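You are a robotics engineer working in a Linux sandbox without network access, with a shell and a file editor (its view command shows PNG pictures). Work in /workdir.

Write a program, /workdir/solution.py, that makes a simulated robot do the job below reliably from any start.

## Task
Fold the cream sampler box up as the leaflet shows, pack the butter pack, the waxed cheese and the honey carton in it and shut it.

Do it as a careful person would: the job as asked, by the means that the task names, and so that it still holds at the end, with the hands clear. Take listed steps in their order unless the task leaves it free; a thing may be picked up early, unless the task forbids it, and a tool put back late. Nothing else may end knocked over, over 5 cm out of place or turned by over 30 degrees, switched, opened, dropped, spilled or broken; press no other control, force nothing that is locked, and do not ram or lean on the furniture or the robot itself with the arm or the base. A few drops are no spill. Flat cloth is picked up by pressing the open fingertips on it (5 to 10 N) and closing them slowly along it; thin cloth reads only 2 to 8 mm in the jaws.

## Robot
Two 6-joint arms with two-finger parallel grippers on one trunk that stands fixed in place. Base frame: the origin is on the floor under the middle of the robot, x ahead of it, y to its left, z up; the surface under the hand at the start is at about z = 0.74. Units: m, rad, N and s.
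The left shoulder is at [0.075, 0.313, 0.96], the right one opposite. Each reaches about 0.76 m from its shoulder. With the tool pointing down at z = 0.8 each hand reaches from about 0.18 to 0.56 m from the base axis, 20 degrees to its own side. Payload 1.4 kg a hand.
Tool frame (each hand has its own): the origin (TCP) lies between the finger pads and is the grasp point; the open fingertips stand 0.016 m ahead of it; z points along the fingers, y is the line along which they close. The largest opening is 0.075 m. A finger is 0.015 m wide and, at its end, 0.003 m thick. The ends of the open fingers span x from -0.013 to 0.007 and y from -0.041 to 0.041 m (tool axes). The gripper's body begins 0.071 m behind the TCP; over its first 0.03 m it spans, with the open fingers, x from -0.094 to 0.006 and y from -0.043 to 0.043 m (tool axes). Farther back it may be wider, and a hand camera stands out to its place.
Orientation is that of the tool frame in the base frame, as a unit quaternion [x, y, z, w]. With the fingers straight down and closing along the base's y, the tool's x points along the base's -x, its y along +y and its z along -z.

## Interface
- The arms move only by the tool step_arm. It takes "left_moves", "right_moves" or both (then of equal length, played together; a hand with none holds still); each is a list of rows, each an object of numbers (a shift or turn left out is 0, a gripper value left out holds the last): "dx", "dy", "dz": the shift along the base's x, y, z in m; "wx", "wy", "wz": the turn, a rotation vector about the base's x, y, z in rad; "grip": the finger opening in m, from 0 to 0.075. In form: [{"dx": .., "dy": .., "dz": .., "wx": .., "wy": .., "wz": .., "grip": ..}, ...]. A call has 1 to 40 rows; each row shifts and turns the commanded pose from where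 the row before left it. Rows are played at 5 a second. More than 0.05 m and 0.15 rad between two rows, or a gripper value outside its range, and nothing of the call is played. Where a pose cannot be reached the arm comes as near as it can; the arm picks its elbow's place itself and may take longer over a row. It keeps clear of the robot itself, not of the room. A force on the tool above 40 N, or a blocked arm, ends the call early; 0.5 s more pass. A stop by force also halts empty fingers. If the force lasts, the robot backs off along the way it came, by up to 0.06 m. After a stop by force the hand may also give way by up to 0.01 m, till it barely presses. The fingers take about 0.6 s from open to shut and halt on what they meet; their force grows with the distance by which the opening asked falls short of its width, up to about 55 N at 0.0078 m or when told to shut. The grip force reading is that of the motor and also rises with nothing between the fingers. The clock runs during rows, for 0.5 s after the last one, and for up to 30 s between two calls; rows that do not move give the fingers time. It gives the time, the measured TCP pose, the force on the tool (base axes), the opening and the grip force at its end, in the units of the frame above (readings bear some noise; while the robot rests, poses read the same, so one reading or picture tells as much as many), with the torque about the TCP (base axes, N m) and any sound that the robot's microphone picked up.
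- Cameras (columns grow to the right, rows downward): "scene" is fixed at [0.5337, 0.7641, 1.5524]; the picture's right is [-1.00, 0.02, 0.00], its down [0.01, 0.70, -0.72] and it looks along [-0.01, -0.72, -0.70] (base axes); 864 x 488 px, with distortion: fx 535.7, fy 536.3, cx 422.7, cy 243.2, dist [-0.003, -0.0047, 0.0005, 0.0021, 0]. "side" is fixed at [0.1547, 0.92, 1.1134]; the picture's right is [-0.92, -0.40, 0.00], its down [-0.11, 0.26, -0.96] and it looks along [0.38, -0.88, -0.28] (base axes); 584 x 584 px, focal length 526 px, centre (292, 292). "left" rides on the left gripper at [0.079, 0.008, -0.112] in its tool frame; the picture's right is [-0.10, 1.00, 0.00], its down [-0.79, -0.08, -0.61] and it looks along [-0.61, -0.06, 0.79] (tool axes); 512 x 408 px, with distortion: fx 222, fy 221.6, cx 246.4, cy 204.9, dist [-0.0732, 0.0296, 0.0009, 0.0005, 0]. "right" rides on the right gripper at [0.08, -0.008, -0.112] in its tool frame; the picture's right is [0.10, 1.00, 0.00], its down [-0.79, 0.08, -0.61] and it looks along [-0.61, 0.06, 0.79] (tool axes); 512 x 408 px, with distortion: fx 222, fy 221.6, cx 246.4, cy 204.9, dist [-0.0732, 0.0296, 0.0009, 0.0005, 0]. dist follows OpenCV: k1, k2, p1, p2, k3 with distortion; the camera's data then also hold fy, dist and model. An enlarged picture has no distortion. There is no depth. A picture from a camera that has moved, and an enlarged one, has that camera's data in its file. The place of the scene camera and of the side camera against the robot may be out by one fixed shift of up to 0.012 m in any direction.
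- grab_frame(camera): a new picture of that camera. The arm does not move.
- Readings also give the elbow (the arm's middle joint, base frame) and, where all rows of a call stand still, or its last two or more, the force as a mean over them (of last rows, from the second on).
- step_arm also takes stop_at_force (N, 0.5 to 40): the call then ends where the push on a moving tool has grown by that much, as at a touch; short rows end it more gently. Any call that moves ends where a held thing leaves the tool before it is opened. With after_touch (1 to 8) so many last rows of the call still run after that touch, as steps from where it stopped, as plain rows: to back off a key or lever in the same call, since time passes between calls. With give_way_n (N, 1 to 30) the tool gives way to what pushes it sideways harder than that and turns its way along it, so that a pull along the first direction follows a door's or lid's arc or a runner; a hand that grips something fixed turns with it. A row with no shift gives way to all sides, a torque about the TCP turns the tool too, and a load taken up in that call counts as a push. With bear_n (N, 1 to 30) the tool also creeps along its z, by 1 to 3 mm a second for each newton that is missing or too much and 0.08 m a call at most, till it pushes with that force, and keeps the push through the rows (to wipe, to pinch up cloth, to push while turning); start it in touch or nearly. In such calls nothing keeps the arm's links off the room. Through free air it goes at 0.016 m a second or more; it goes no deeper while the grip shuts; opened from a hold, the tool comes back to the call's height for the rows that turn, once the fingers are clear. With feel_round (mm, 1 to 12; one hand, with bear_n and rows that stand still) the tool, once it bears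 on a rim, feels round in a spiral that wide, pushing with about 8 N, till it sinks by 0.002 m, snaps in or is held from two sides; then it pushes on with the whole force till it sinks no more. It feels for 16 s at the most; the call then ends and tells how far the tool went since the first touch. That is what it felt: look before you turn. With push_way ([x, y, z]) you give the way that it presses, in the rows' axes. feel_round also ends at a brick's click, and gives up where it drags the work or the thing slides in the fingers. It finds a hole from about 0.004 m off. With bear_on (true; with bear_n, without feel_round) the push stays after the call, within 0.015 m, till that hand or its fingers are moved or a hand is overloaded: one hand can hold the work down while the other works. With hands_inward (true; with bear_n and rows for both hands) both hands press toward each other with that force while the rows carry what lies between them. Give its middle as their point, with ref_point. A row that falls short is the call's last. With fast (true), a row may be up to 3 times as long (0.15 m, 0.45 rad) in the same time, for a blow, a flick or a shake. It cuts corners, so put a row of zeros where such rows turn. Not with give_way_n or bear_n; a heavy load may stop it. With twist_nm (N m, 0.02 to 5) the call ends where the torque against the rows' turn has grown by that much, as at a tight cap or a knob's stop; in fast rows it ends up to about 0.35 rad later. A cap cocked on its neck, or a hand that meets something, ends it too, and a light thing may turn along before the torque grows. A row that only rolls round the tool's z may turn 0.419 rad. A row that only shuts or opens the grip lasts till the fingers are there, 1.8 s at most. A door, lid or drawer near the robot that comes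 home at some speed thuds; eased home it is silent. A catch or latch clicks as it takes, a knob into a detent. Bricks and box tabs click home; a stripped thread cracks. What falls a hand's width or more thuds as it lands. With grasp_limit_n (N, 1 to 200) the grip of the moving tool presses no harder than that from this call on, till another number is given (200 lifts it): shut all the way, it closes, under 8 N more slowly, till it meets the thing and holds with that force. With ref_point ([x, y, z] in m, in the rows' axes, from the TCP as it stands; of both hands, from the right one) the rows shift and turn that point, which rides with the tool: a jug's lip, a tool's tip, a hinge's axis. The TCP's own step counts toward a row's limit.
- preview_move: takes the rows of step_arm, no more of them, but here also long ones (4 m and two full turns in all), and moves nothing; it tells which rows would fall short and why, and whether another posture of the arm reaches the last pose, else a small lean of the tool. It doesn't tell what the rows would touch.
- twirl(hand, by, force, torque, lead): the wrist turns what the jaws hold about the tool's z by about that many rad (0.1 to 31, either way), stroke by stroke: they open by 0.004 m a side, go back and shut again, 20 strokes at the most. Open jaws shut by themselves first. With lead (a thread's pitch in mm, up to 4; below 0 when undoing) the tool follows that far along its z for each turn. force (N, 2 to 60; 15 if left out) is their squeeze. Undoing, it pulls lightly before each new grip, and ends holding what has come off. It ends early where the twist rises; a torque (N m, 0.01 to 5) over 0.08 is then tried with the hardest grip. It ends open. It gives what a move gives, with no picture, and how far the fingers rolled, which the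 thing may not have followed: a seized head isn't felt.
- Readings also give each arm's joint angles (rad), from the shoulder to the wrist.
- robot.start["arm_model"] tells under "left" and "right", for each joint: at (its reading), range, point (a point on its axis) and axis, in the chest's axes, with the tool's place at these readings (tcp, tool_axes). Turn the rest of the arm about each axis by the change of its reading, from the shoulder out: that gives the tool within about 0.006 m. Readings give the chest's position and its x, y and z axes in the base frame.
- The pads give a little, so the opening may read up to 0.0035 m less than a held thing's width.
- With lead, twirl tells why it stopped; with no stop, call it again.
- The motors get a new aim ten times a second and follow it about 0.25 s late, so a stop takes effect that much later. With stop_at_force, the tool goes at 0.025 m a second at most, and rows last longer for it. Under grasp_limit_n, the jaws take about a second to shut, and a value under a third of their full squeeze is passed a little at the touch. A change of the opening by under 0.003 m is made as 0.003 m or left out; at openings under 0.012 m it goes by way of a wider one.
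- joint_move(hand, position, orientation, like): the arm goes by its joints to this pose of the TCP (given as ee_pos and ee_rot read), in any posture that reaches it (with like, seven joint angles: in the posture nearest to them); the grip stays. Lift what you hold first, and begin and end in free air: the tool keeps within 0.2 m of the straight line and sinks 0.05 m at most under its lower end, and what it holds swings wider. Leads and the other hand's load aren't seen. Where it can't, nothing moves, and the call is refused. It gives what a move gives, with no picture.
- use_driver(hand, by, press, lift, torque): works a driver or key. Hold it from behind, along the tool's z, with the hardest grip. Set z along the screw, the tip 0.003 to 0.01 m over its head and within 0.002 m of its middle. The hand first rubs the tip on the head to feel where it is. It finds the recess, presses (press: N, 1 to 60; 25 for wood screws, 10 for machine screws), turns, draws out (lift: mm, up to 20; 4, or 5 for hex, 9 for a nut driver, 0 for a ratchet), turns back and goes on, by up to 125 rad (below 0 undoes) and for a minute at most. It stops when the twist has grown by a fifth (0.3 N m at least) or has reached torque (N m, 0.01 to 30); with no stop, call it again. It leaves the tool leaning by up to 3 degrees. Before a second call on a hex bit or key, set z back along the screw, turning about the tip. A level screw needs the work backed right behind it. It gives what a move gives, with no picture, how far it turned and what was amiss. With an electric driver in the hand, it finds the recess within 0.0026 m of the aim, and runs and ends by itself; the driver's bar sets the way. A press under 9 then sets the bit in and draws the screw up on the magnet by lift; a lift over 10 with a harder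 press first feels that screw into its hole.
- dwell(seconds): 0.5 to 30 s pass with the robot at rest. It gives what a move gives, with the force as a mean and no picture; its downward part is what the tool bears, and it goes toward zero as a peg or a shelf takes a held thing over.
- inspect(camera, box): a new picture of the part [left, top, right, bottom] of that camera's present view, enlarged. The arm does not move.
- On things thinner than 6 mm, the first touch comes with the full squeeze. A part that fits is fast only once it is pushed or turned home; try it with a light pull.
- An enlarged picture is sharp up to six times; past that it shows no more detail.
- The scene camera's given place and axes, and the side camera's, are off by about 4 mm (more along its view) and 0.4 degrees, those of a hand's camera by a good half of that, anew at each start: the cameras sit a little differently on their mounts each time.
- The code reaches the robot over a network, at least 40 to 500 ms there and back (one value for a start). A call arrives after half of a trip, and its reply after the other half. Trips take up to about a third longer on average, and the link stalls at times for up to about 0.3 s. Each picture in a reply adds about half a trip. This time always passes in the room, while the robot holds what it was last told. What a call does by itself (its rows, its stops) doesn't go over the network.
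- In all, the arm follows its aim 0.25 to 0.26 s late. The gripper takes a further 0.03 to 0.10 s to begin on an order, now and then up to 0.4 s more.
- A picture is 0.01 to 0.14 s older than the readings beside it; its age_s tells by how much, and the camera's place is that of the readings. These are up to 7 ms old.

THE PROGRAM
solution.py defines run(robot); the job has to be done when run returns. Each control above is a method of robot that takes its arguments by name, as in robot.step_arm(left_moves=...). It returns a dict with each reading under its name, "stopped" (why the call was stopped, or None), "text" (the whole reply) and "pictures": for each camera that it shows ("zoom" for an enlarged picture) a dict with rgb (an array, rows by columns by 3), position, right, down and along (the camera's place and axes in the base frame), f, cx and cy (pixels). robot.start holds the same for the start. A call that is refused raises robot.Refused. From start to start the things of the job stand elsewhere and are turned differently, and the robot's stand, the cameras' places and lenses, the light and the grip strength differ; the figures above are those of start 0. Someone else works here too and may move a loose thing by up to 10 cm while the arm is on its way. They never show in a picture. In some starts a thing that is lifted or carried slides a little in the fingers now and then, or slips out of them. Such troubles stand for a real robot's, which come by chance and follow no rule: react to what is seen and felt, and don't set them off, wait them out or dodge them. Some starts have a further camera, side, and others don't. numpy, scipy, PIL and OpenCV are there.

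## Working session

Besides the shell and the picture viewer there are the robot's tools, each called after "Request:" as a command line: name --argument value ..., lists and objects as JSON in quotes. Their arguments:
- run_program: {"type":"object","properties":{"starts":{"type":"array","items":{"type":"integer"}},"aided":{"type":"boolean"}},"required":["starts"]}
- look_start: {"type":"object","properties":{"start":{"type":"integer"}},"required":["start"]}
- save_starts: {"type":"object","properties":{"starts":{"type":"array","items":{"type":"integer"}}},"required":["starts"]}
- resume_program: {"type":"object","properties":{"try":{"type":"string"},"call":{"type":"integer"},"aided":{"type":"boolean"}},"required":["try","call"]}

Start 0 reads:
time: 0.0
left_ee_pos: [0.2335, 0.4932, 1.0111]
left_ee_rot: [0.0, 1.0, 0.008, 0.001]
left_contact_force: [0.4, -0.2, 0.7]
left_wrist_torque: [0.03, 0.02, 0.0]
left_width: 0.075
left_finger_force: 0.1
left_joint angles: [-0.721, 0.066, 0.0, 1.632, 1.431, 1.581, -0.721]
left_elbow: [0.088, 0.3252, 1.223]
right_ee_pos: [0.323, -0.0812, 0.9504]
right_ee_rot: [-0.002, 1.0, 0.002, -0.002]
right_contact_force: [-0.1, -0.6, 0.2]
right_wrist_torque: [0.02, 0.0, -0.02]
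right_width: 0.075
right_finger_force: 0.1
right_joint angles: [0.618, 0.41, 0.0, 1.447, 1.285, 1.566, 0.614]
right_elbow: [0.1618, -0.2267, 1.202]
chest position: [-0.0001, 0.0001, 0.9601]
chest axes: [[1.0, 0.0, 0.0], [0.0, 1.0, 0.0], [0.0, 0.0, 1.0]]
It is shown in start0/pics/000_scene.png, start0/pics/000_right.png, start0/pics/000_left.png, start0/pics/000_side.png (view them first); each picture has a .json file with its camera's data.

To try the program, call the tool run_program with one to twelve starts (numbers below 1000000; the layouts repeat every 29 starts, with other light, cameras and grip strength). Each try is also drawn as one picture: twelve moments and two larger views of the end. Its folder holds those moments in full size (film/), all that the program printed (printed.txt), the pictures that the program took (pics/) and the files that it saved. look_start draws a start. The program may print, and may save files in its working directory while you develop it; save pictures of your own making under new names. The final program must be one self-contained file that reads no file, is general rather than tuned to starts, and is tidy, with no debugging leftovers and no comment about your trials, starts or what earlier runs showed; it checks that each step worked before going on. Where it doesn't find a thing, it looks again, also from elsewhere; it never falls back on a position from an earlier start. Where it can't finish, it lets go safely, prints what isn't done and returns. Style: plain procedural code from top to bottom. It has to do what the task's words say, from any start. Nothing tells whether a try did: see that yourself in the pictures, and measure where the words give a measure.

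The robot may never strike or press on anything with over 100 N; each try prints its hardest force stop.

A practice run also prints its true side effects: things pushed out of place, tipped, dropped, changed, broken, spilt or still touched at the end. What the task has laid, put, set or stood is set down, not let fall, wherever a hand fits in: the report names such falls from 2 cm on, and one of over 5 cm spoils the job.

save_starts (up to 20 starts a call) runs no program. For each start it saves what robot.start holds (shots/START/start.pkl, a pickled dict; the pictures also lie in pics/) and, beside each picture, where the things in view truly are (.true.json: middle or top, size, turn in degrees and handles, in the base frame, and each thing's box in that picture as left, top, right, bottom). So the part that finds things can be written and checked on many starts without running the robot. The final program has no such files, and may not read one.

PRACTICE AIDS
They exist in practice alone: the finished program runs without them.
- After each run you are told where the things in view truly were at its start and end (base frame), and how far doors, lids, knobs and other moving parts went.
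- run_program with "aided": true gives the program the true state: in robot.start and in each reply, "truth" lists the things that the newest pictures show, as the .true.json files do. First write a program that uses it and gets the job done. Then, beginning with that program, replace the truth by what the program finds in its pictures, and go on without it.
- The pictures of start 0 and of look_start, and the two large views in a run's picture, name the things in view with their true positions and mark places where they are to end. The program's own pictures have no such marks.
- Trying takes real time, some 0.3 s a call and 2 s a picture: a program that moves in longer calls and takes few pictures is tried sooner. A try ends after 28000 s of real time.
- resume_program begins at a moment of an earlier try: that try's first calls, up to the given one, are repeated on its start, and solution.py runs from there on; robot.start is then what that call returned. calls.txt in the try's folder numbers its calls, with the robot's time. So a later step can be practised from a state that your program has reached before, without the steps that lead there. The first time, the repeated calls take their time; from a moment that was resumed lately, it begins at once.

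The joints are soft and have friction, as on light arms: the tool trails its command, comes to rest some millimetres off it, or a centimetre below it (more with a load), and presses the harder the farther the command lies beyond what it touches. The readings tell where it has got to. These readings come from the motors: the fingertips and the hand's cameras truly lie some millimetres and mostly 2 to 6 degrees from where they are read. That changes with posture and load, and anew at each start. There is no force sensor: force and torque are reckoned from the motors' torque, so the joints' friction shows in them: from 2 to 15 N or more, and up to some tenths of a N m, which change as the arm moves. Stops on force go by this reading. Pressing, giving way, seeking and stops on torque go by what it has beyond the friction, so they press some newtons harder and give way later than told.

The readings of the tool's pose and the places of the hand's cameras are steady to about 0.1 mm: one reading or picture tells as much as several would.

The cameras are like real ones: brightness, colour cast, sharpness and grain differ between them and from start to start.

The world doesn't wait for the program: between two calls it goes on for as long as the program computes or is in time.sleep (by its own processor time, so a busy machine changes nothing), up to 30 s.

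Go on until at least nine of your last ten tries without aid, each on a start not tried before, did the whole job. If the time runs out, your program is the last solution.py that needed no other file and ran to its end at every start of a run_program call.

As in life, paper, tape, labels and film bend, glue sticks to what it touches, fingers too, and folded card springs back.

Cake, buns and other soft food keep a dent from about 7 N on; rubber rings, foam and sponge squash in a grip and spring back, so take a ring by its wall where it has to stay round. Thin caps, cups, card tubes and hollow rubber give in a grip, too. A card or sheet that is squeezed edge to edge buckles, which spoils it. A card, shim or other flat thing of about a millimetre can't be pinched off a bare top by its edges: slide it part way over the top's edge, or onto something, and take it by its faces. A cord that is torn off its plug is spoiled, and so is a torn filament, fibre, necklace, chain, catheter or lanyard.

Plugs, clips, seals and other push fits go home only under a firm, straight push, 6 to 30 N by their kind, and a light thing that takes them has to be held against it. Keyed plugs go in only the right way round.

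```bash
cd /workdir; ls -laR . | head -50; cat start0/pics/*.json; nproc; free -g; python3 --version
```

```text
.:
total 16
drwxr-xr-x  4 agent agent 4096 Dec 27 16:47 .
drwxr-xr-x 22 root  root  4096 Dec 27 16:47 ..
drwxr-xr-x  2 agent agent 4096 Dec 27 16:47 pics
drwxr-xr-x  3 agent agent 4096 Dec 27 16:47 start0

./pics:
total 8
drwxr-xr-x 2 agent agent 4096 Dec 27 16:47 .
drwxr-xr-x 4 agent agent 4096 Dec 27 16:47 ..

./start0:
total 12
drwxr-xr-x 3 agent agent 4096 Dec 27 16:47 .
drwxr-xr-x 4 agent agent 4096 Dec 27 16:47 ..
drwxr-xr-x 2 agent agent 4096 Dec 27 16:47 pics

./start0/pics:
total 1684
drwxr-xr-x 2 agent agent   4096 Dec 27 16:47 .
drwxr-xr-x 3 agent agent   4096 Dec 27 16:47 ..
-rw-r--r-- 1 agent agent    277 Jan  1  1970 000_left.json
-rw-r--r-- 1 agent agent 321473 Jan  1  1970 000_left.png
-rw-r--r-- 1 agent agent    275 Jan  1  1970 000_right.json
-rw-r--r-- 1 agent agent 322414 Jan  1  1970 000_right.png
-rw-r--r-- 1 agent agent    275 Jan  1  1970 000_scene.json
-rw-r--r-- 1 agent agent 597937 Jan  1  1970 000_scene.png
-rw-r--r-- 1 agent agent    197 Jan  1  1970 000_side.json
-rw-r--r-- 1 agent agent 451836 Jan  1  1970 000_side.png
{"position": [0.1544, 0.5002, 1.1225], "right": [0.0975, 0.9952, 0.0152], "down": [0.7867, -0.0864, 0.6112], "along": [0.6096, -0.0477, -0.7914], "f": 222.0, "cx": 246.4, "cy": 204.9, "fy": 221.6, "dist": [-0.0732, 0.0296, 0.0009, 0.0005, 0], "model": "radial", "age_s": 0.024}{"position": [0.2426, -0.0902, 1.0635], "right": [-0.0998, 0.995, 0.003], "down": [0.7888, 0.0773, 0.6098], "along": [0.6065, 0.0631, -0.7926], "f": 222.0, "cx": 246.4, "cy": 204.9, "fy": 221.6, "dist": [-0.0732, 0.0296, 0.0009, 0.0005, 0], "model": "radial", "age_s": 0.025}{"position": [0.5337, 0.7641, 1.5524], "right": [-0.9999, 0.0152, 0.0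], "down": [0.0106, 0.6957, -0.7183], "along": [-0.0109, -0.7182, -0.6957], "f": 535.7, "cx": 422.7, "cy": 243.2, "fy": 536.3, "dist": [-0.003, -0.0047, 0.0005, 0.0021, 0], "model": "radial", "age_s": 0.05}{"position": [0.1547, 0.92, 1.1134], "right": [-0.9186, -0.3953, 0.0], "down": [-0.1126, 0.2616, -0.9586], "along": [0.3789, -0.8805, -0.2848], "f": 526.3, "cx": 292.0, "cy": 292.0, "age_s": 0.098}2
               total        used        free      shared  buff/cache   available
Mem:               3           0           3           0           0           3
Swap:              0           0           0
Python 3.13.15
```

View /workdir/start0/pics/000_scene.png

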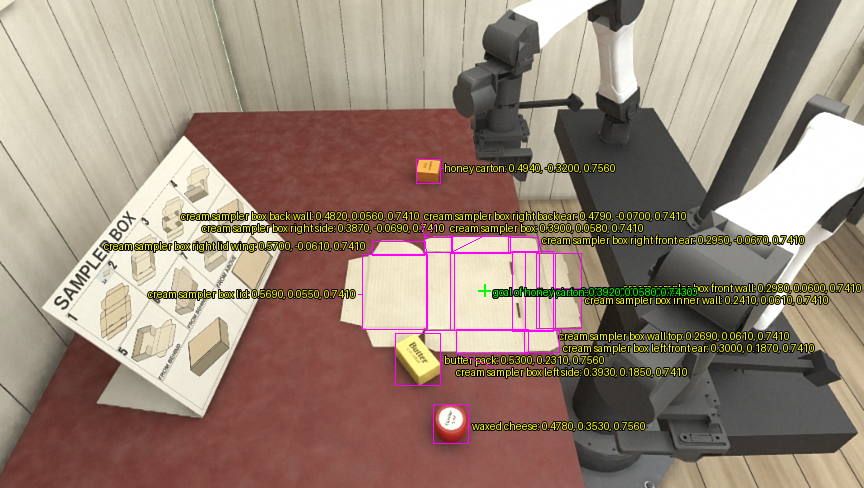

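View /workdir/start0/pics/000_right.png

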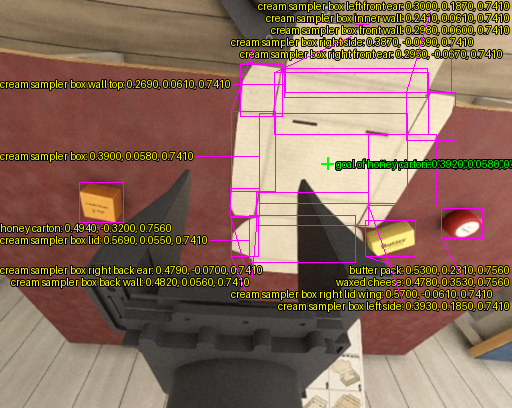

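View /workdir/start0/pics/000_left.png

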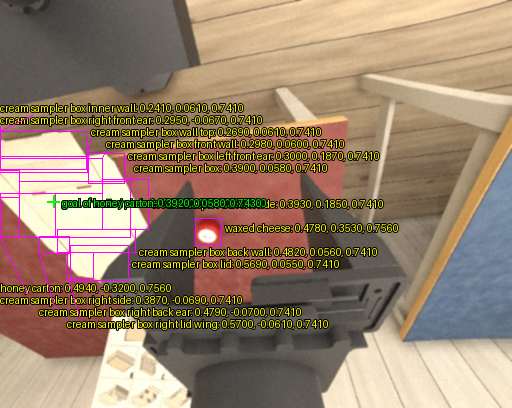

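View /workdir/start0/pics/000_side.png

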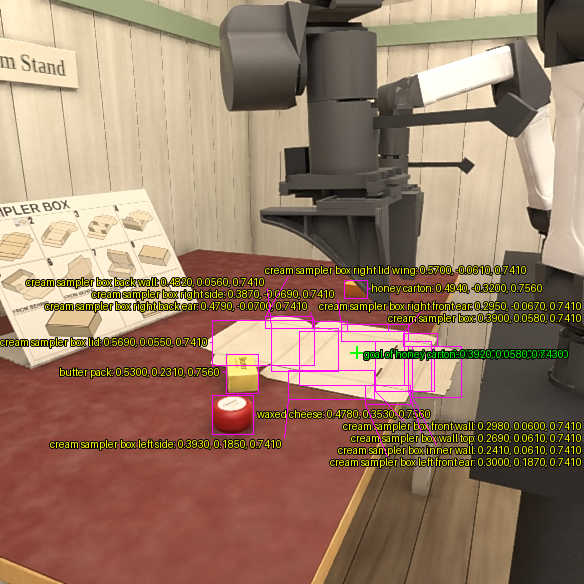

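Request:
save_starts --starts '[0,1,2,3,4,5,6,7,8,9,10,11,12,13,14,15,16,17,18,19]'

```text
shots/0: start.pkl, pics/000_scene.true.json, pics/000_right.true.json, pics/000_left.true.json, pics/000_side.true.json
shots/1: start.pkl, pics/000_scene.true.json, pics/000_right.true.json, pics/000_left.true.json, pics/000_side.true.json
shots/2: start.pkl, pics/000_scene.true.json, pics/000_right.true.json, pics/000_left.true.json, pics/000_side.true.json
shots/3: start.pkl, pics/000_scene.true.json, pics/000_right.true.json, pics/000_left.true.json, pics/000_side.true.json
shots/4: start.pkl, pics/000_scene.true.json, pics/000_right.true.json, pics/000_left.true.json, pics/000_side.true.json
shots/5: start.pkl, pics/000_scene.true.json, pics/000_right.true.json, pics/000_left.true.json, pics/000_side.true.json
shots/6: start.pkl, pics/000_scene.true.json, pics/000_right.true.json, pics/000_left.true.json, pics/000_side.true.json
shots/7: start.pkl, pics/000_scene.true.json, pics/000_right.true.json, pics/000_left.true.json, pics/000_side.true.json
shots/8: start.pkl, pics/000_scene.true.json, pics/000_right.true.json, pics/000_left.true.json, pics/000_side.true.json
shots/9: start.pkl, pics/000_scene.true.json, pics/000_right.true.json, pics/000_left.true.json, pics/000_side.true.json
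shots/10: start.pkl, pics/000_scene.true.json, pics/000_right.true.json, pics/000_left.true.json, pics/000_side.true.json
shots/11: start.pkl, pics/000_scene.true.json, pics/000_right.true.json, pics/000_left.true.json, pics/000_side.true.json
shots/12: start.pkl, pics/000_scene.true.json, pics/000_right.true.json, pics/000_left.true.json, pics/000_side.true.json
shots/13: start.pkl, pics/000_scene.true.json, pics/000_right.true.json, pics/000_left.true.json, pics/000_side.true.json
shots/14: start.pkl, pics/000_scene.true.json, pics/000_right.true.json, pics/000_left.true.json, pics/000_side.true.json
shots/15: start.pkl, pics/000_scene.true.json, pics/000_right.true.json, pics/000_left.true.json, pics/000_side.true.json
shots/16: start.pkl, pics/000_scene.true.json, pics/000_right.true.json, pics/000_left.true.json, pics/000_side.true.json
shots/17: start.pkl, pics/000_scene.true.json, pics/000_right.true.json, pics/000_left.true.json, pics/000_side.true.json
shots/18: start.pkl, pics/000_scene.true.json, pics/000_right.true.json, pics/000_left.true.json, pics/000_side.true.json
shots/19: start.pkl, pics/000_scene.true.json, pics/000_right.true.json, pics/000_left.true.json, pics/000_side.true.json
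```

```bash
cd /workdir; cat > solution.py << 'EOF'
import numpy as np, cv2, pickle
def run(robot):
    print(robot.start.keys())
    print(robot.start['text'])
    print(robot.start.get('truth'))
    print(robot.start['arm_model'])
    for cam,box in [('scene',[40,130,290,420]),('scene',[90,140,230,260]),('scene',[40,230,180,350]),('scene',[140,200,280,320]),('scene',[100,280,240,400]),('scene',[330,220,600,360]),('side',[0,180,200,380]),('side',[0,190,100,290]),('side',[80,180,180,280]),('side',[0,260,120,380]),('side',[200,290,470,420])]:
        r=robot.inspect(camera=cam,box=box)
        print({k:(v.shape if hasattr(v,'shape') else v) for k,v in r['pictures']['zoom'].items()})
    print(r.keys()); print(r['text'])
EOF
```

```text
(no output)
```

Request:
run_program --starts '[0]' --aided true

```text
start 0: the program ran to its end; ended at 1 s after 11 calls; force stops 0; side effects: none; picture: runs/002_start0/film.png
truly, at the start (base frame, m): cream sampler box middle [0.39, 0.058, 0.741], turned -91.0 degrees; butter pack middle [0.53, 0.231, 0.756], turned 123.0 degrees; cream sampler box inside top [0.392, 0.058, 0.743], turned -91.0 degrees; waxed cheese middle [0.478, 0.353, 0.756], turned -108.0 degrees; honey carton middle [0.494, -0.32, 0.756], turned 81.0 degrees; cream sampler box right front ear middle [0.295, -0.067, 0.741], turned to -0.0 degrees (shut 90.0, open 0.0); cream sampler box right side middle [0.387, -0.069, 0.741], turned to 0.0 degrees (shut 90.0, open 0.0); cream sampler box front wall middle [0.298, 0.06, 0.741], turned to -0.0 degrees (shut 90.0, open 0.0); cream sampler box wall top middle [0.269, 0.061, 0.741], turned to -0.0 degrees (shut 90.0, open 0.0); cream sampler box right back ear middle [0.479,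 -0.07, 0.741], turned to 0.0 degrees (shut 90.0, open 0.0); cream sampler box inner wall middle [0.241, 0.061, 0.741], turned to -0.0 degrees (shut 90.0, open 0.0); cream sampler box back wall middle [0.482, 0.056, 0.741], turned to -0.0 degrees (shut 90.0, open 0.0); cream sampler box right lid wing middle [0.57, -0.061, 0.741], turned to 0.0 degrees (shut 90.0, open 0.0); cream sampler box left front ear middle [0.3, 0.187, 0.741], turned to -0.0 degrees (shut 90.0, open 0.0); cream sampler box left side middle [0.393, 0.185, 0.741], turned to 0.0 degrees (shut 90.0, open 0.0); cream sampler box lid middle [0.569, 0.055, 0.741], turned to -0.0 degrees (shut 90.0, open 0.0)
truly, at the end (base frame, m): cream sampler box middle [0.39, 0.058, 0.741], turned -91.0 degrees; butter pack middle [0.53, 0.231, 0.756], turned 123.0 degrees; cream sampler box inside top [0.392, 0.058, 0.743], turned -91.0 degrees; waxed cheese middle [0.478, 0.353, 0.756], turned -108.0 degrees; honey carton middle [0.494, -0.32, 0.756], turned 81.0 degrees; cream sampler box right front ear middle [0.295, -0.067, 0.741], turned to -0.0 degrees (shut 90.0, open 0.0); cream sampler box right side middle [0.387, -0.069, 0.741], turned to 0.0 degrees (shut 90.0, open 0.0); cream sampler box front wall middle [0.298, 0.06, 0.741], turned to -0.0 degrees (shut 90.0, open 0.0); cream sampler box wall top middle [0.269, 0.061, 0.741], turned to -0.0 degrees (shut 90.0, open 0.0); cream sampler box right back ear middle [0.479, -0.07, 0.741], turned to 0.0 degrees (shut 90.0, open 0.0); cream sampler box inner wall middle [0.241, 0.061, 0.741], turned to -0.0 degrees (shut 90.0, open 0.0); cream sampler box back wall middle [0.482, 0.056, 0.741], turned to -0.0 degrees (shut 90.0, open 0.0); cream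 sampler box right lid wing middle [0.57, -0.061, 0.741], turned to 0.0 degrees (shut 90.0, open 0.0); cream sampler box left front ear middle [0.3, 0.187, 0.741], turned to -0.0 degrees (shut 90.0, open 0.0); cream sampler box left side middle [0.393, 0.185, 0.741], turned to 0.0 degrees (shut 90.0, open 0.0); cream sampler box lid middle [0.569, 0.055, 0.741], turned to -0.0 degrees (shut 90.0, open 0.0)
truly, parts that move: cream sampler box right front ear turns from 90 (shut) to 0 (open) degrees: -0 at the start, -0 to -0 on the way, -0 at the end; cream sampler box right side turns from 90 (shut) to 0 (open) degrees: 0 at the start, 0 to 0 on the way, 0 at the end; cream sampler box front wall turns from 90 (shut) to 0 (open) degrees: -0 at the start, -0 to -0 on the way, -0 at the end; cream sampler box wall top turns from 90 (shut) to 0 (open) degrees: -0 at the start, -0 to -0 on the way, -0 at the end; cream sampler box right back ear turns from 90 (shut) to 0 (open) degrees: 0 at the start, 0 to 0 on the way, 0 at the end; cream sampler box inner wall turns from 90 (shut) to 0 (open) degrees: -0 at the start, -0 to -0 on the way, -0 at the end; cream sampler box back wall turns from 90 (shut) to 0 (open) degrees: -0 at the start, -0 to -0 on the way, -0 at the end; cream sampler box right lid wing turns from 90 (shut) to 0 (open) degrees: 0 at the start, 0 to 0 on the way, 0 at the end
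 0.0159], [0.0011, 0.0159, -0.9999]]}, 'right': {'at': [0.61732, 0.41033, 0.0, 1.44618, 1.28543, 1.56591, 0.61436], 'range': [[-2.58309, 3.01942], [-1.53589, 2.05949], [0.0, 0.0], [0.03491, 3.05433], [-1.53589, 1.53589], [0.03491, 3.10669], [-2.05949, 2.05949]], 'point': [[0.06, -0.3, -0.0409], [0.0763, -0.2884, 0.0], [0.0763, -0.2884, 0.0], [0.1622, -0.2274, 0.2421], [0.3677, -0.0816, 0.2306], [0.3999, -0.0587, 0.1566], [0.3675, -0.0815, 0.1213]], 'axis': [[0.0, 0.0, 1.0], [-0.5789, 0.8154, 0.0], [0.0, 0.0, 0.0], [-0.5789, 0.8154, 0.0], [-0.5789, 0.8154, 0.0], [-0.8154, -0.5789, 0.0003], [-0.0031, 0.0038, -1.0]], 'slides': [False, False, False, False, False, False, False], 'tcp': [0.3231, -0.0811, -0.0096], 'tool_axes': [[-1.0, -0.0029, 0.0031], [-0.0029, 1.0, 0.0038], [-0.0031, 0.0038, -1.0]]}}
{'position': (3,), 'right': (3,), 'down': (3,), 'along': (3,), 'f': 893.8, 'cx': 743.7, 'cy': 190.0, 'age_s': 0.063, 'rgb': (486, 864, 3)}
{'position': (3,), 'right': (3,), 'down': (3,), 'along': (3,), 'f': 2163.2, 'cx': 1498.2, 'cy': 418.6, 'age_s': 0.096, 'rgb': (486, 864, 3)}
{'position': (3,), 'right': (3,), 'down': (3,), 'along': (3,), 'f': 2161.8, 'cx': 1701.5, 'cy': 53.9, 'age_s': 0.063, 'rgb': (486, 864, 3)}
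{'position': (3,), 'right': (3,), 'down': (3,), 'along': (3,), 'f': 2166.2, 'cx': 1295.3, 'cy': 175.5, 'age_s': 0.096, 'rgb': (486, 864, 3)}
{'position': (3,), 'right': (3,), 'down': (3,), 'along': (3,), 'f': 2164.7, 'cx': 1458.1, 'cy': -148.9, 'age_s': 0.072, 'rgb': (486, 864, 3)}
{'position': (3,), 'right': (3,), 'down': (3,), 'along': (3,), 'f': 1715.0, 'cx': 297.3, 'cy': 93.3, 'age_s': 0.096, 'rgb': (486, 864, 3)}
{'position': (3,), 'right': (3,), 'down': (3,), 'along': (3,), 'f': 1536.8, 'cx': 852.6, 'cy': 327.0, 'age_s': 0.043, 'rgb': (584, 584, 3)}
{'position': (3,), 'right': (3,), 'down': (3,), 'along': (3,), 'f': 3073.5, 'cx': 1705.3, 'cy': 595.7, 'age_s': 0.076, 'rgb': (584, 584, 3)}
{'position': (3,), 'right': (3,), 'down': (3,), 'along': (3,), 'f': 3073.5, 'cx': 1238.1, 'cy': 654.1, 'age_s': 0.062, 'rgb': (584, 584, 3)}
{'position': (3,), 'right': (3,), 'down': (3,), 'along': (3,), 'f': 2561.3, 'cx': 1421.1, 'cy': 155.7, 'age_s': 0.095, 'rgb': (584, 584, 3)}
{'position': (3,), 'right': (3,), 'down': (3,), 'along': (3,), 'f': 1138.4, 'cx': 199.0, 'cy': 155.7, 'age_s': 0.062, 'rgb': (584, 584, 3)}
dict_keys(['stopped', 'text', '2.16 times; it has an f, cx and cy of its own', 'truth', 'pictures'])
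2.16 times; it has an f, cx and cy of its own
```

```bash
cd /workdir; ls -R runs/002_start0 | head -60; cat runs/002_start0/printed.txt | cut -c1-6000 | head -40; cat shots/0/pics/000_scene.true.json
```

```text
runs/002_start0:
calls.txt
film
film.png
pics
printed.txt
solution.py

runs/002_start0/film:
00_0s.png
01_0s.png
02_0s.png
03_0s.png
04_0s.png
05_0s.png
06_1s.png
07_1s.png
08_1s.png
09_1s.png
10_1s.png
11_1s.png

runs/002_start0/pics:
000_left.json
000_left.png
000_right.json
000_right.png
000_scene.json
000_scene.png
000_side.json
000_side.png
001_zoom.json
001_zoom.png
002_zoom.json
002_zoom.png
003_zoom.json
003_zoom.png
004_zoom.json
004_zoom.png
005_zoom.json
005_zoom.png
006_zoom.json
006_zoom.png
007_zoom.json
007_zoom.png
008_zoom.json
008_zoom.png
009_zoom.json
009_zoom.png
010_zoom.json
010_zoom.png
011_zoom.json
011_zoom.png
dict_keys(['stopped', 'text', 'time', 'left_ee_pos', 'left_ee_rot', 'left_contact_force', 'left_wrist_torque', 'left_width', 'left_finger_force', 'left_joint angles', 'left_elbow', 'right_ee_pos', 'right_ee_rot', 'right_contact_force', 'right_wrist_torque', 'right_width', 'right_finger_force', 'right_joint angles', 'right_elbow', 'chest position', 'chest axes', 'truth', 'pictures', 'arm_model'])
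time: 0.0
left_ee_pos: [0.2335, 0.4932, 1.0111]
left_ee_rot: [0.0, 1.0, 0.008, 0.001]
left_contact_force: [0.4, -0.2, 0.7]
left_wrist_torque: [0.03, 0.02, 0.0]
left_width: 0.075
left_finger_force: 0.1
left_joint angles: [-0.721, 0.066, 0.0, 1.632, 1.431, 1.581, -0.721]
left_elbow: [0.088, 0.3252, 1.223]
right_ee_pos: [0.323, -0.0812, 0.9504]
right_ee_rot: [-0.002, 1.0, 0.002, -0.002]
right_contact_force: [-0.1, -0.6, 0.2]
right_wrist_torque: [0.02, 0.0, -0.02]
right_width: 0.075
right_finger_force: 0.1
right_joint angles: [0.618, 0.41, 0.0, 1.447, 1.285, 1.566, 0.614]
right_elbow: [0.1618, -0.2267, 1.202]
chest position: [-0.0001, 0.0001, 0.9601]
chest axes: [[1.0, 0.0, 0.0], [0.0, 1.0, 0.0], [0.0, 0.0, 1.0]]
[{'name': 'cream sampler box', 'centre': [0.39, 0.058, 0.741], 'size': [0.203, 0.133, 0.003], 'yaw': -91.0, 'tilt': 0, 'foot_top_z': [0.74, 0.743]}, {'name': 'butter pack', 'centre': [0.53, 0.231, 0.756], 'size': [0.08, 0.046, 0.032], 'yaw': 123.0, 'tilt': 0, 'foot_top_z': [0.74, 0.772]}, {'name': 'cream sampler box inside', 'top': [0.392, 0.058, 0.743], 'size': [0.176, 0.096], 'yaw': -91.0}, {'name': 'waxed cheese', 'centre': [0.478, 0.353, 0.756], 'size': [0.056, 0.053, 0.032], 'yaw': -108.0, 'tilt': 0, 'foot_top_z': [0.74, 0.772]}, {'name': 'honey carton', 'centre': [0.494, -0.32, 0.756], 'size': [0.054, 0.054, 0.032], 'yaw': 81.0, 'tilt': 0, 'foot_top_z': [0.74, 0.772]}, {'name': 'cream sampler box right front ear', 'centre': [0.295, -0.067, 0.741], 'handles': [[0.272, -0.062, 0.741]], 'moves': 'turns', 'axis': [0.02, 1.0, 0.0], 'pivot': [0.324, -0.068, 0.741], 'now': -0.0, 'shut_open': [90.0, 0.0]}, {'name': 'cream sampler box right side', 'centre': [0.387, -0.069, 0.741], 'moves': 'turns', 'axis': [-1.0, 0.02, 0.0], 'pivot': [0.388, -0.043, 0.741], 'now': 0.0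, 'shut_open': [90.0, 0.0]}, {'name': 'cream sampler box front wall', 'centre': [0.298, 0.06, 0.741], 'moves': 'turns', 'axis': [0.02, 1.0, 0.0], 'pivot': [0.323, 0.06, 0.741], 'now': -0.0, 'shut_open': [90.0, 0.0]}, {'name': 'cream sampler box wall top', 'centre': [0.269, 0.061, 0.741], 'moves': 'turns', 'axis': [0.02, 1.0, 0.0], 'pivot': [0.272, 0.061, 0.741], 'now': -0.0, 'shut_open': [90.0, 0.0]}, {'name': 'cream sampler box right back ear', 'centre': [0.479, -0.07, 0.741], 'handles': [[0.501, -0.067, 0.741]], 'moves': 'turns', 'axis': [-0.02, -1.0, 0.0], 'pivot': [0.451, -0.071, 0.741], 'now': 0.0, 'shut_open': [90.0, 0.0]}, {'name': 'cream sampler box inner wall', 'centre': [0.241, 0.061, 0.741], 'handles': [[0.223, 0.062, 0.741]], 'moves': 'turns', 'axis': [0.02, 1.0, 0.0], 'pivot': [0.266, 0.061, 0.741], 'now': -0.0, 'shut_open': [90.0, 0.0]}, {'name': 'cream sampler box back wall', 'centre': [0.482, 0.056, 0.741], 'moves': 'turns', 'axis': [-0.02, -1.0, 0.0], 'pivot': [0.457, 0.057, 0.741], 'now': -0.0, 'shut_open': [90.0, 0.0]}, {'name': 'cream sampler box right lid wing', 'centre': [0.57, -0.061, 0.741], 'handles': [[0.582, -0.078, 0.741]], 'moves': 'turns', 'axis': [-1.0, 0.02, 0.0], 'pivot': [0.567, -0.042, 0.741], 'now': 0.0, 'shut_open': [90.0, 0.0]}, {'name': 'cream sampler box left front ear', 'centre': [0.3, 0.187, 0.741], 'handles': [[0.277, 0.177, 0.741]], 'moves': 'turns', 'axis': [0.02, 1.0, 0.0], 'pivot': [0.329, 0.187, 0.741], 'now': -0.0, 'shut_open': [90.0, 0.0]}, {'name': 'cream sampler box left side', 'centre': [0.393, 0.185, 0.741], 'moves': 'turns', 'axis': [1.0, -0.02, 0.0], 'pivot': [0.392, 0.16, 0.741], 'now': 0.0, 'shut_open': [90.0, 0.0]}, {'name': 'cream sampler box lid', 'centre': [0.569, 0.055, 0.741], 'moves': 'turns', 'axis': [-0.02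, -1.0, 0.0], 'pivot': [0.508, 0.056, 0.741], 'now': -0.0, 'shut_open': [90.0, 0.0]}]
{'left': {'at': [-0.72082, 0.06667, 0.0, 1.63276, 1.43082, 1.58214, -0.7203], 'range': [[-2.58309, 3.01942], [-1.53589, 2.05949], [0.0, 0.0], [0.03491, 3.05433], [-1.53589, 1.53589], [0.03491, 3.10669], [-2.05949, 2.05949]], 'point': [[0.06, 0.3, -0.0409], [0.075, 0.3132, 0.0], [0.075, 0.3132, 0.0], [0.0883, 0.3248, 0.2634], [0.2766, 0.4902, 0.2915], [0.3069, 0.5169, 0.218], [0.2772, 0.4913, 0.1822]], 'axis': [[0.0, 0.0, -1.0], [-0.6599, 0.7513, 0.0], [0.0, 0.0, 0.0], [-0.6599, 0.7513, 0.0], [-0.6599, 0.7513, 0.0], [0.7513, 0.6599, 0.0113], [-0.0011, -0.0159, 0.9999]], 'slides': [False, False, False, False, False, False, False], 'tcp': [0.2334, 0.4934, 0.0512], 'tool_axes': [[-1.0, -0.0006, -0.0011], [-0.0006, 0.9999, 0.0159], [0.0011, 0.0159, -0.9999]]}, 'right': {'at': [0.61732, 0.41033, 0.0, 1.44618, 1.28543, 1.56591, 0.61436], 'range': [[-2.58309, 3.01942], [-1.53589, 2.05949], [0.0, 0.0], [0.03491, 3.05433], [-1.53589, 1.53589], [0.03491, 3.10669], [-2.05949, 2.05949]], 'point': [[0.06, -0.3, -0.0409], [0.0763, -0.2884, 0.0], [0.0763, -0.2884, 0.0], [0.1622, -0.2274, 0.2421], [0.3677, -0.0816, 0.2306], [0.3999, -0.0587, 0.1566], [0.3675, -0.0815, 0.1213]], 'axis': [[0.0, 0.0, 1.0], [-0.5789, 0.8154, 0.0], [0.0, 0.0, 0.0], [-0.5789, 0.8154, 0.0], [-0.5789, 0.8154, 0.0], [-0.8154, -0.5789, 0.0003], [-0.0031, 0.0038, -1.0]], 'slides': [False, False, False, False, False, False, False], 'tcp': [0.3231, -0.0811, -0.0096], 'tool_axes': [[-1.0, -0.0029, 0.0031], [-0.0029, 1.0, 0.0038], [-0.0031, 0.0038, -1.0]]}}
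{'position': (3,), 'right': (3,), 'down': (3,), 'along': (3,), 'f': 893.8, 'cx': 743.7, 'cy': 190.0, 'age_s': 0.063, 'rgb': (486, 864, 3)}
{'position': (3,), 'right': (3,), 'down': (3,), 'along': (3,), 'f': 2163.2, 'cx': 1498.2, 'cy': 418.6, 'age_s': 0.096, 'rgb': (486, 864, 3)}
{'position': (3,), 'right': (3,), 'down': (3,), 'along': (3,), 'f': 2161.8, 'cx': 1701.5, 'cy': 53.9, 'age_s': 0.063, 'rgb': (486, 864, 3)}
{'position': (3,), 'right': (3,), 'down': (3,), 'along': (3,), 'f': 2166.2, 'cx': 1295.3, 'cy': 175.5, 'age_s': 0.096, 'rgb': (486, 864, 3)}
{'position': (3,), 'right': (3,), 'down': (3,), 'along': (3,), 'f': 2164.7, 'cx': 1458.1, 'cy': -148.9, 'age_s': 0.072, 'rgb': (486, 864, 3)}
{'position': (3,), 'right': (3,), 'down': (3,), 'along': (3,), 'f': 1715.0, 'cx': 297.3, 'cy': 93.3, 'age_s': 0.096, 'rgb': (486, 864, 3)}
{'position': (3,), 'right': (3,), 'down': (3,), 'along': (3,), 'f': 1536.8, 'cx': 852.6, 'cy': 327.0, 'age_s': 0.043, 'rgb': (584, 584, 3)}
{'position': (3,), 'right': (3,), 'down': (3,), 'along': (3,), 'f': 3073.5, 'cx': 1705.3, 'cy': 595.7, 'age_s': 0.076, 'rgb': (584, 584, 3)}
{'position': (3,), 'right': (3,), 'down': (3,), 'along': (3,), 'f': 3073.5, 'cx': 1238.1, 'cy': 654.1, 'age_s': 0.062, 'rgb': (584, 584, 3)}
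{'position': (3,), 'right': (3,), 'down': (3,), 'along': (3,), 'f': 2561.3, 'cx': 1421.1, 'cy': 155.7, 'age_s': 0.095, 'rgb': (584, 584, 3)}
{'position': (3,), 'right': (3,), 'down': (3,), 'along': (3,), 'f': 1138.4, 'cx': 199.0, 'cy': 155.7, 'age_s': 0.062, 'rgb': (584, 584, 3)}
dict_keys(['stopped', 'text', '2.16 times; it has an f, cx and cy of its own', 'truth', 'pictures'])
2.16 times; it has an f, cx and cy of its own
{"time_s": 0.0, "things": [{"name": "cream sampler box", "centre": [0.39, 0.058, 0.741], "size": [0.203, 0.133, 0.003], "yaw": -91.0, "tilt": 0, "foot_top_z": [0.74, 0.743], "box": [450, 252, 525, 330]}, {"name": "butter pack", "centre": [0.53, 0.231, 0.756], "size": [0.08, 0.046, 0.032], "yaw": 123.0, "tilt": 0, "foot_top_z": [0.74, 0.772], "box": [395, 333, 440, 385]}, {"name": "cream sampler box inside", "top": [0.392, 0.058, 0.743], "size": [0.176, 0.096], "yaw": -91.0}, {"name": "waxed cheese", "centre": [0.478, 0.353, 0.756], "size": [0.056, 0.053, 0.032], "yaw": -108.0, "tilt": 0, "foot_top_z": [0.74, 0.772], "box": [433, 404, 468, 443]}, {"name": "honey carton", "centre": [0.494, -0.32, 0.756], "size": [0.054, 0.054, 0.032], "yaw": 81.0, "tilt": 0, "foot_top_z": [0.74, 0.772], "box": [416, 159, 440, 183]}, {"name": "cream sampler box right front ear", "centre": [0.295, -0.067, 0.741], "handles": [[0.272, -0.062, 0.741]], "moves": "turns", "axis": [0.02, 1.0, 0.0], "pivot": [0.324, -0.068, 0.741], "now": -0.0, "shut_open": [90.0, 0.0], "box": [508, 237, 538, 252]}, {"name": "cream sampler box right side", "centre": [0.387, -0.069, 0.741], "moves": "turns", "axis": [-1.0, 0.02, 0.0], "pivot": [0.388, -0.043, 0.741], "now": 0.0, "shut_open": [90.0, 0.0], "box": [451, 236, 510, 253]}, {"name": "cream sampler box front wall", "centre": [0.298, 0.06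, 0.741], "moves": "turns", "axis": [0.02, 1.0, 0.0], "pivot": [0.323, 0.06, 0.741], "now": -0.0, "shut_open": [90.0, 0.0], "box": [512, 251, 553, 331]}, {"name": "cream sampler box wall top", "centre": [0.269, 0.061, 0.741], "moves": "turns", "axis": [0.02, 1.0, 0.0], "pivot": [0.272, 0.061, 0.741], "now": -0.0, "shut_open": [90.0, 0.0], "box": [536, 253, 555, 328]}, {"name": "cream sampler box right back ear", "centre": [0.479, -0.07, 0.741], "handles": [[0.501, -0.067, 0.741]], "moves": "turns", "axis": [-0.02, -1.0, 0.0], "pivot": [0.451, -0.071, 0.741], "now": 0.0, "shut_open": [90.0, 0.0], "box": [424, 237, 452, 252]}, {"name": "cream sampler box inner wall", "centre": [0.241, 0.061, 0.741], "handles": [[0.223, 0.062, 0.741]], "moves": "turns", "axis": [0.02, 1.0, 0.0], "pivot": [0.266, 0.061, 0.741], "now": -0.0, "shut_open": [90.0, 0.0], "box": [539, 253, 581, 328]}, {"name": "cream sampler box back wall", "centre": [0.482, 0.056, 0.741], "moves": "turns", "axis": [-0.02, -1.0, 0.0], "pivot": [0.457, 0.057, 0.741], "now": -0.0, "shut_open": [90.0, 0.0], "box": [426, 252, 454, 330]}, {"name": "cream sampler box right lid wing", "centre": [0.57, -0.061, 0.741], "handles": [[0.582, -0.078, 0.741]], "moves": "turns", "axis": [-1.0, 0.02, 0.0], "pivot": [0.567, -0.042, 0.741], "now": 0.0, "shut_open": [90.0, 0.0], "box": [372, 241, 424, 255]}, {"name": "cream sampler box left front ear", "centre": [0.3, 0.187, 0.741], "handles": [[0.277, 0.177, 0.741]], "moves": "turns", "axis": [0.02, 1.0, 0.0], "pivot": [0.329, 0.187, 0.741], "now": -0.0, "shut_open": [90.0, 0.0], "box": [524, 330, 559, 352]}, {"name": "cream sampler box left side", "centre": [0.393, 0.185, 0.741], "moves": "turns", "axis": [1.0, -0.02, 0.0], "pivot": [0.392, 0.16, 0.741], "now": 0.0, "shut_open": [90.0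, 0.0], "box": [456, 329, 528, 353]}, {"name": "cream sampler box lid", "centre": [0.569, 0.055, 0.741], "moves": "turns", "axis": [-0.02, -1.0, 0.0], "pivot": [0.508, 0.056, 0.741], "now": -0.0, "shut_open": [90.0, 0.0], "box": [362, 254, 427, 329]}]}
```

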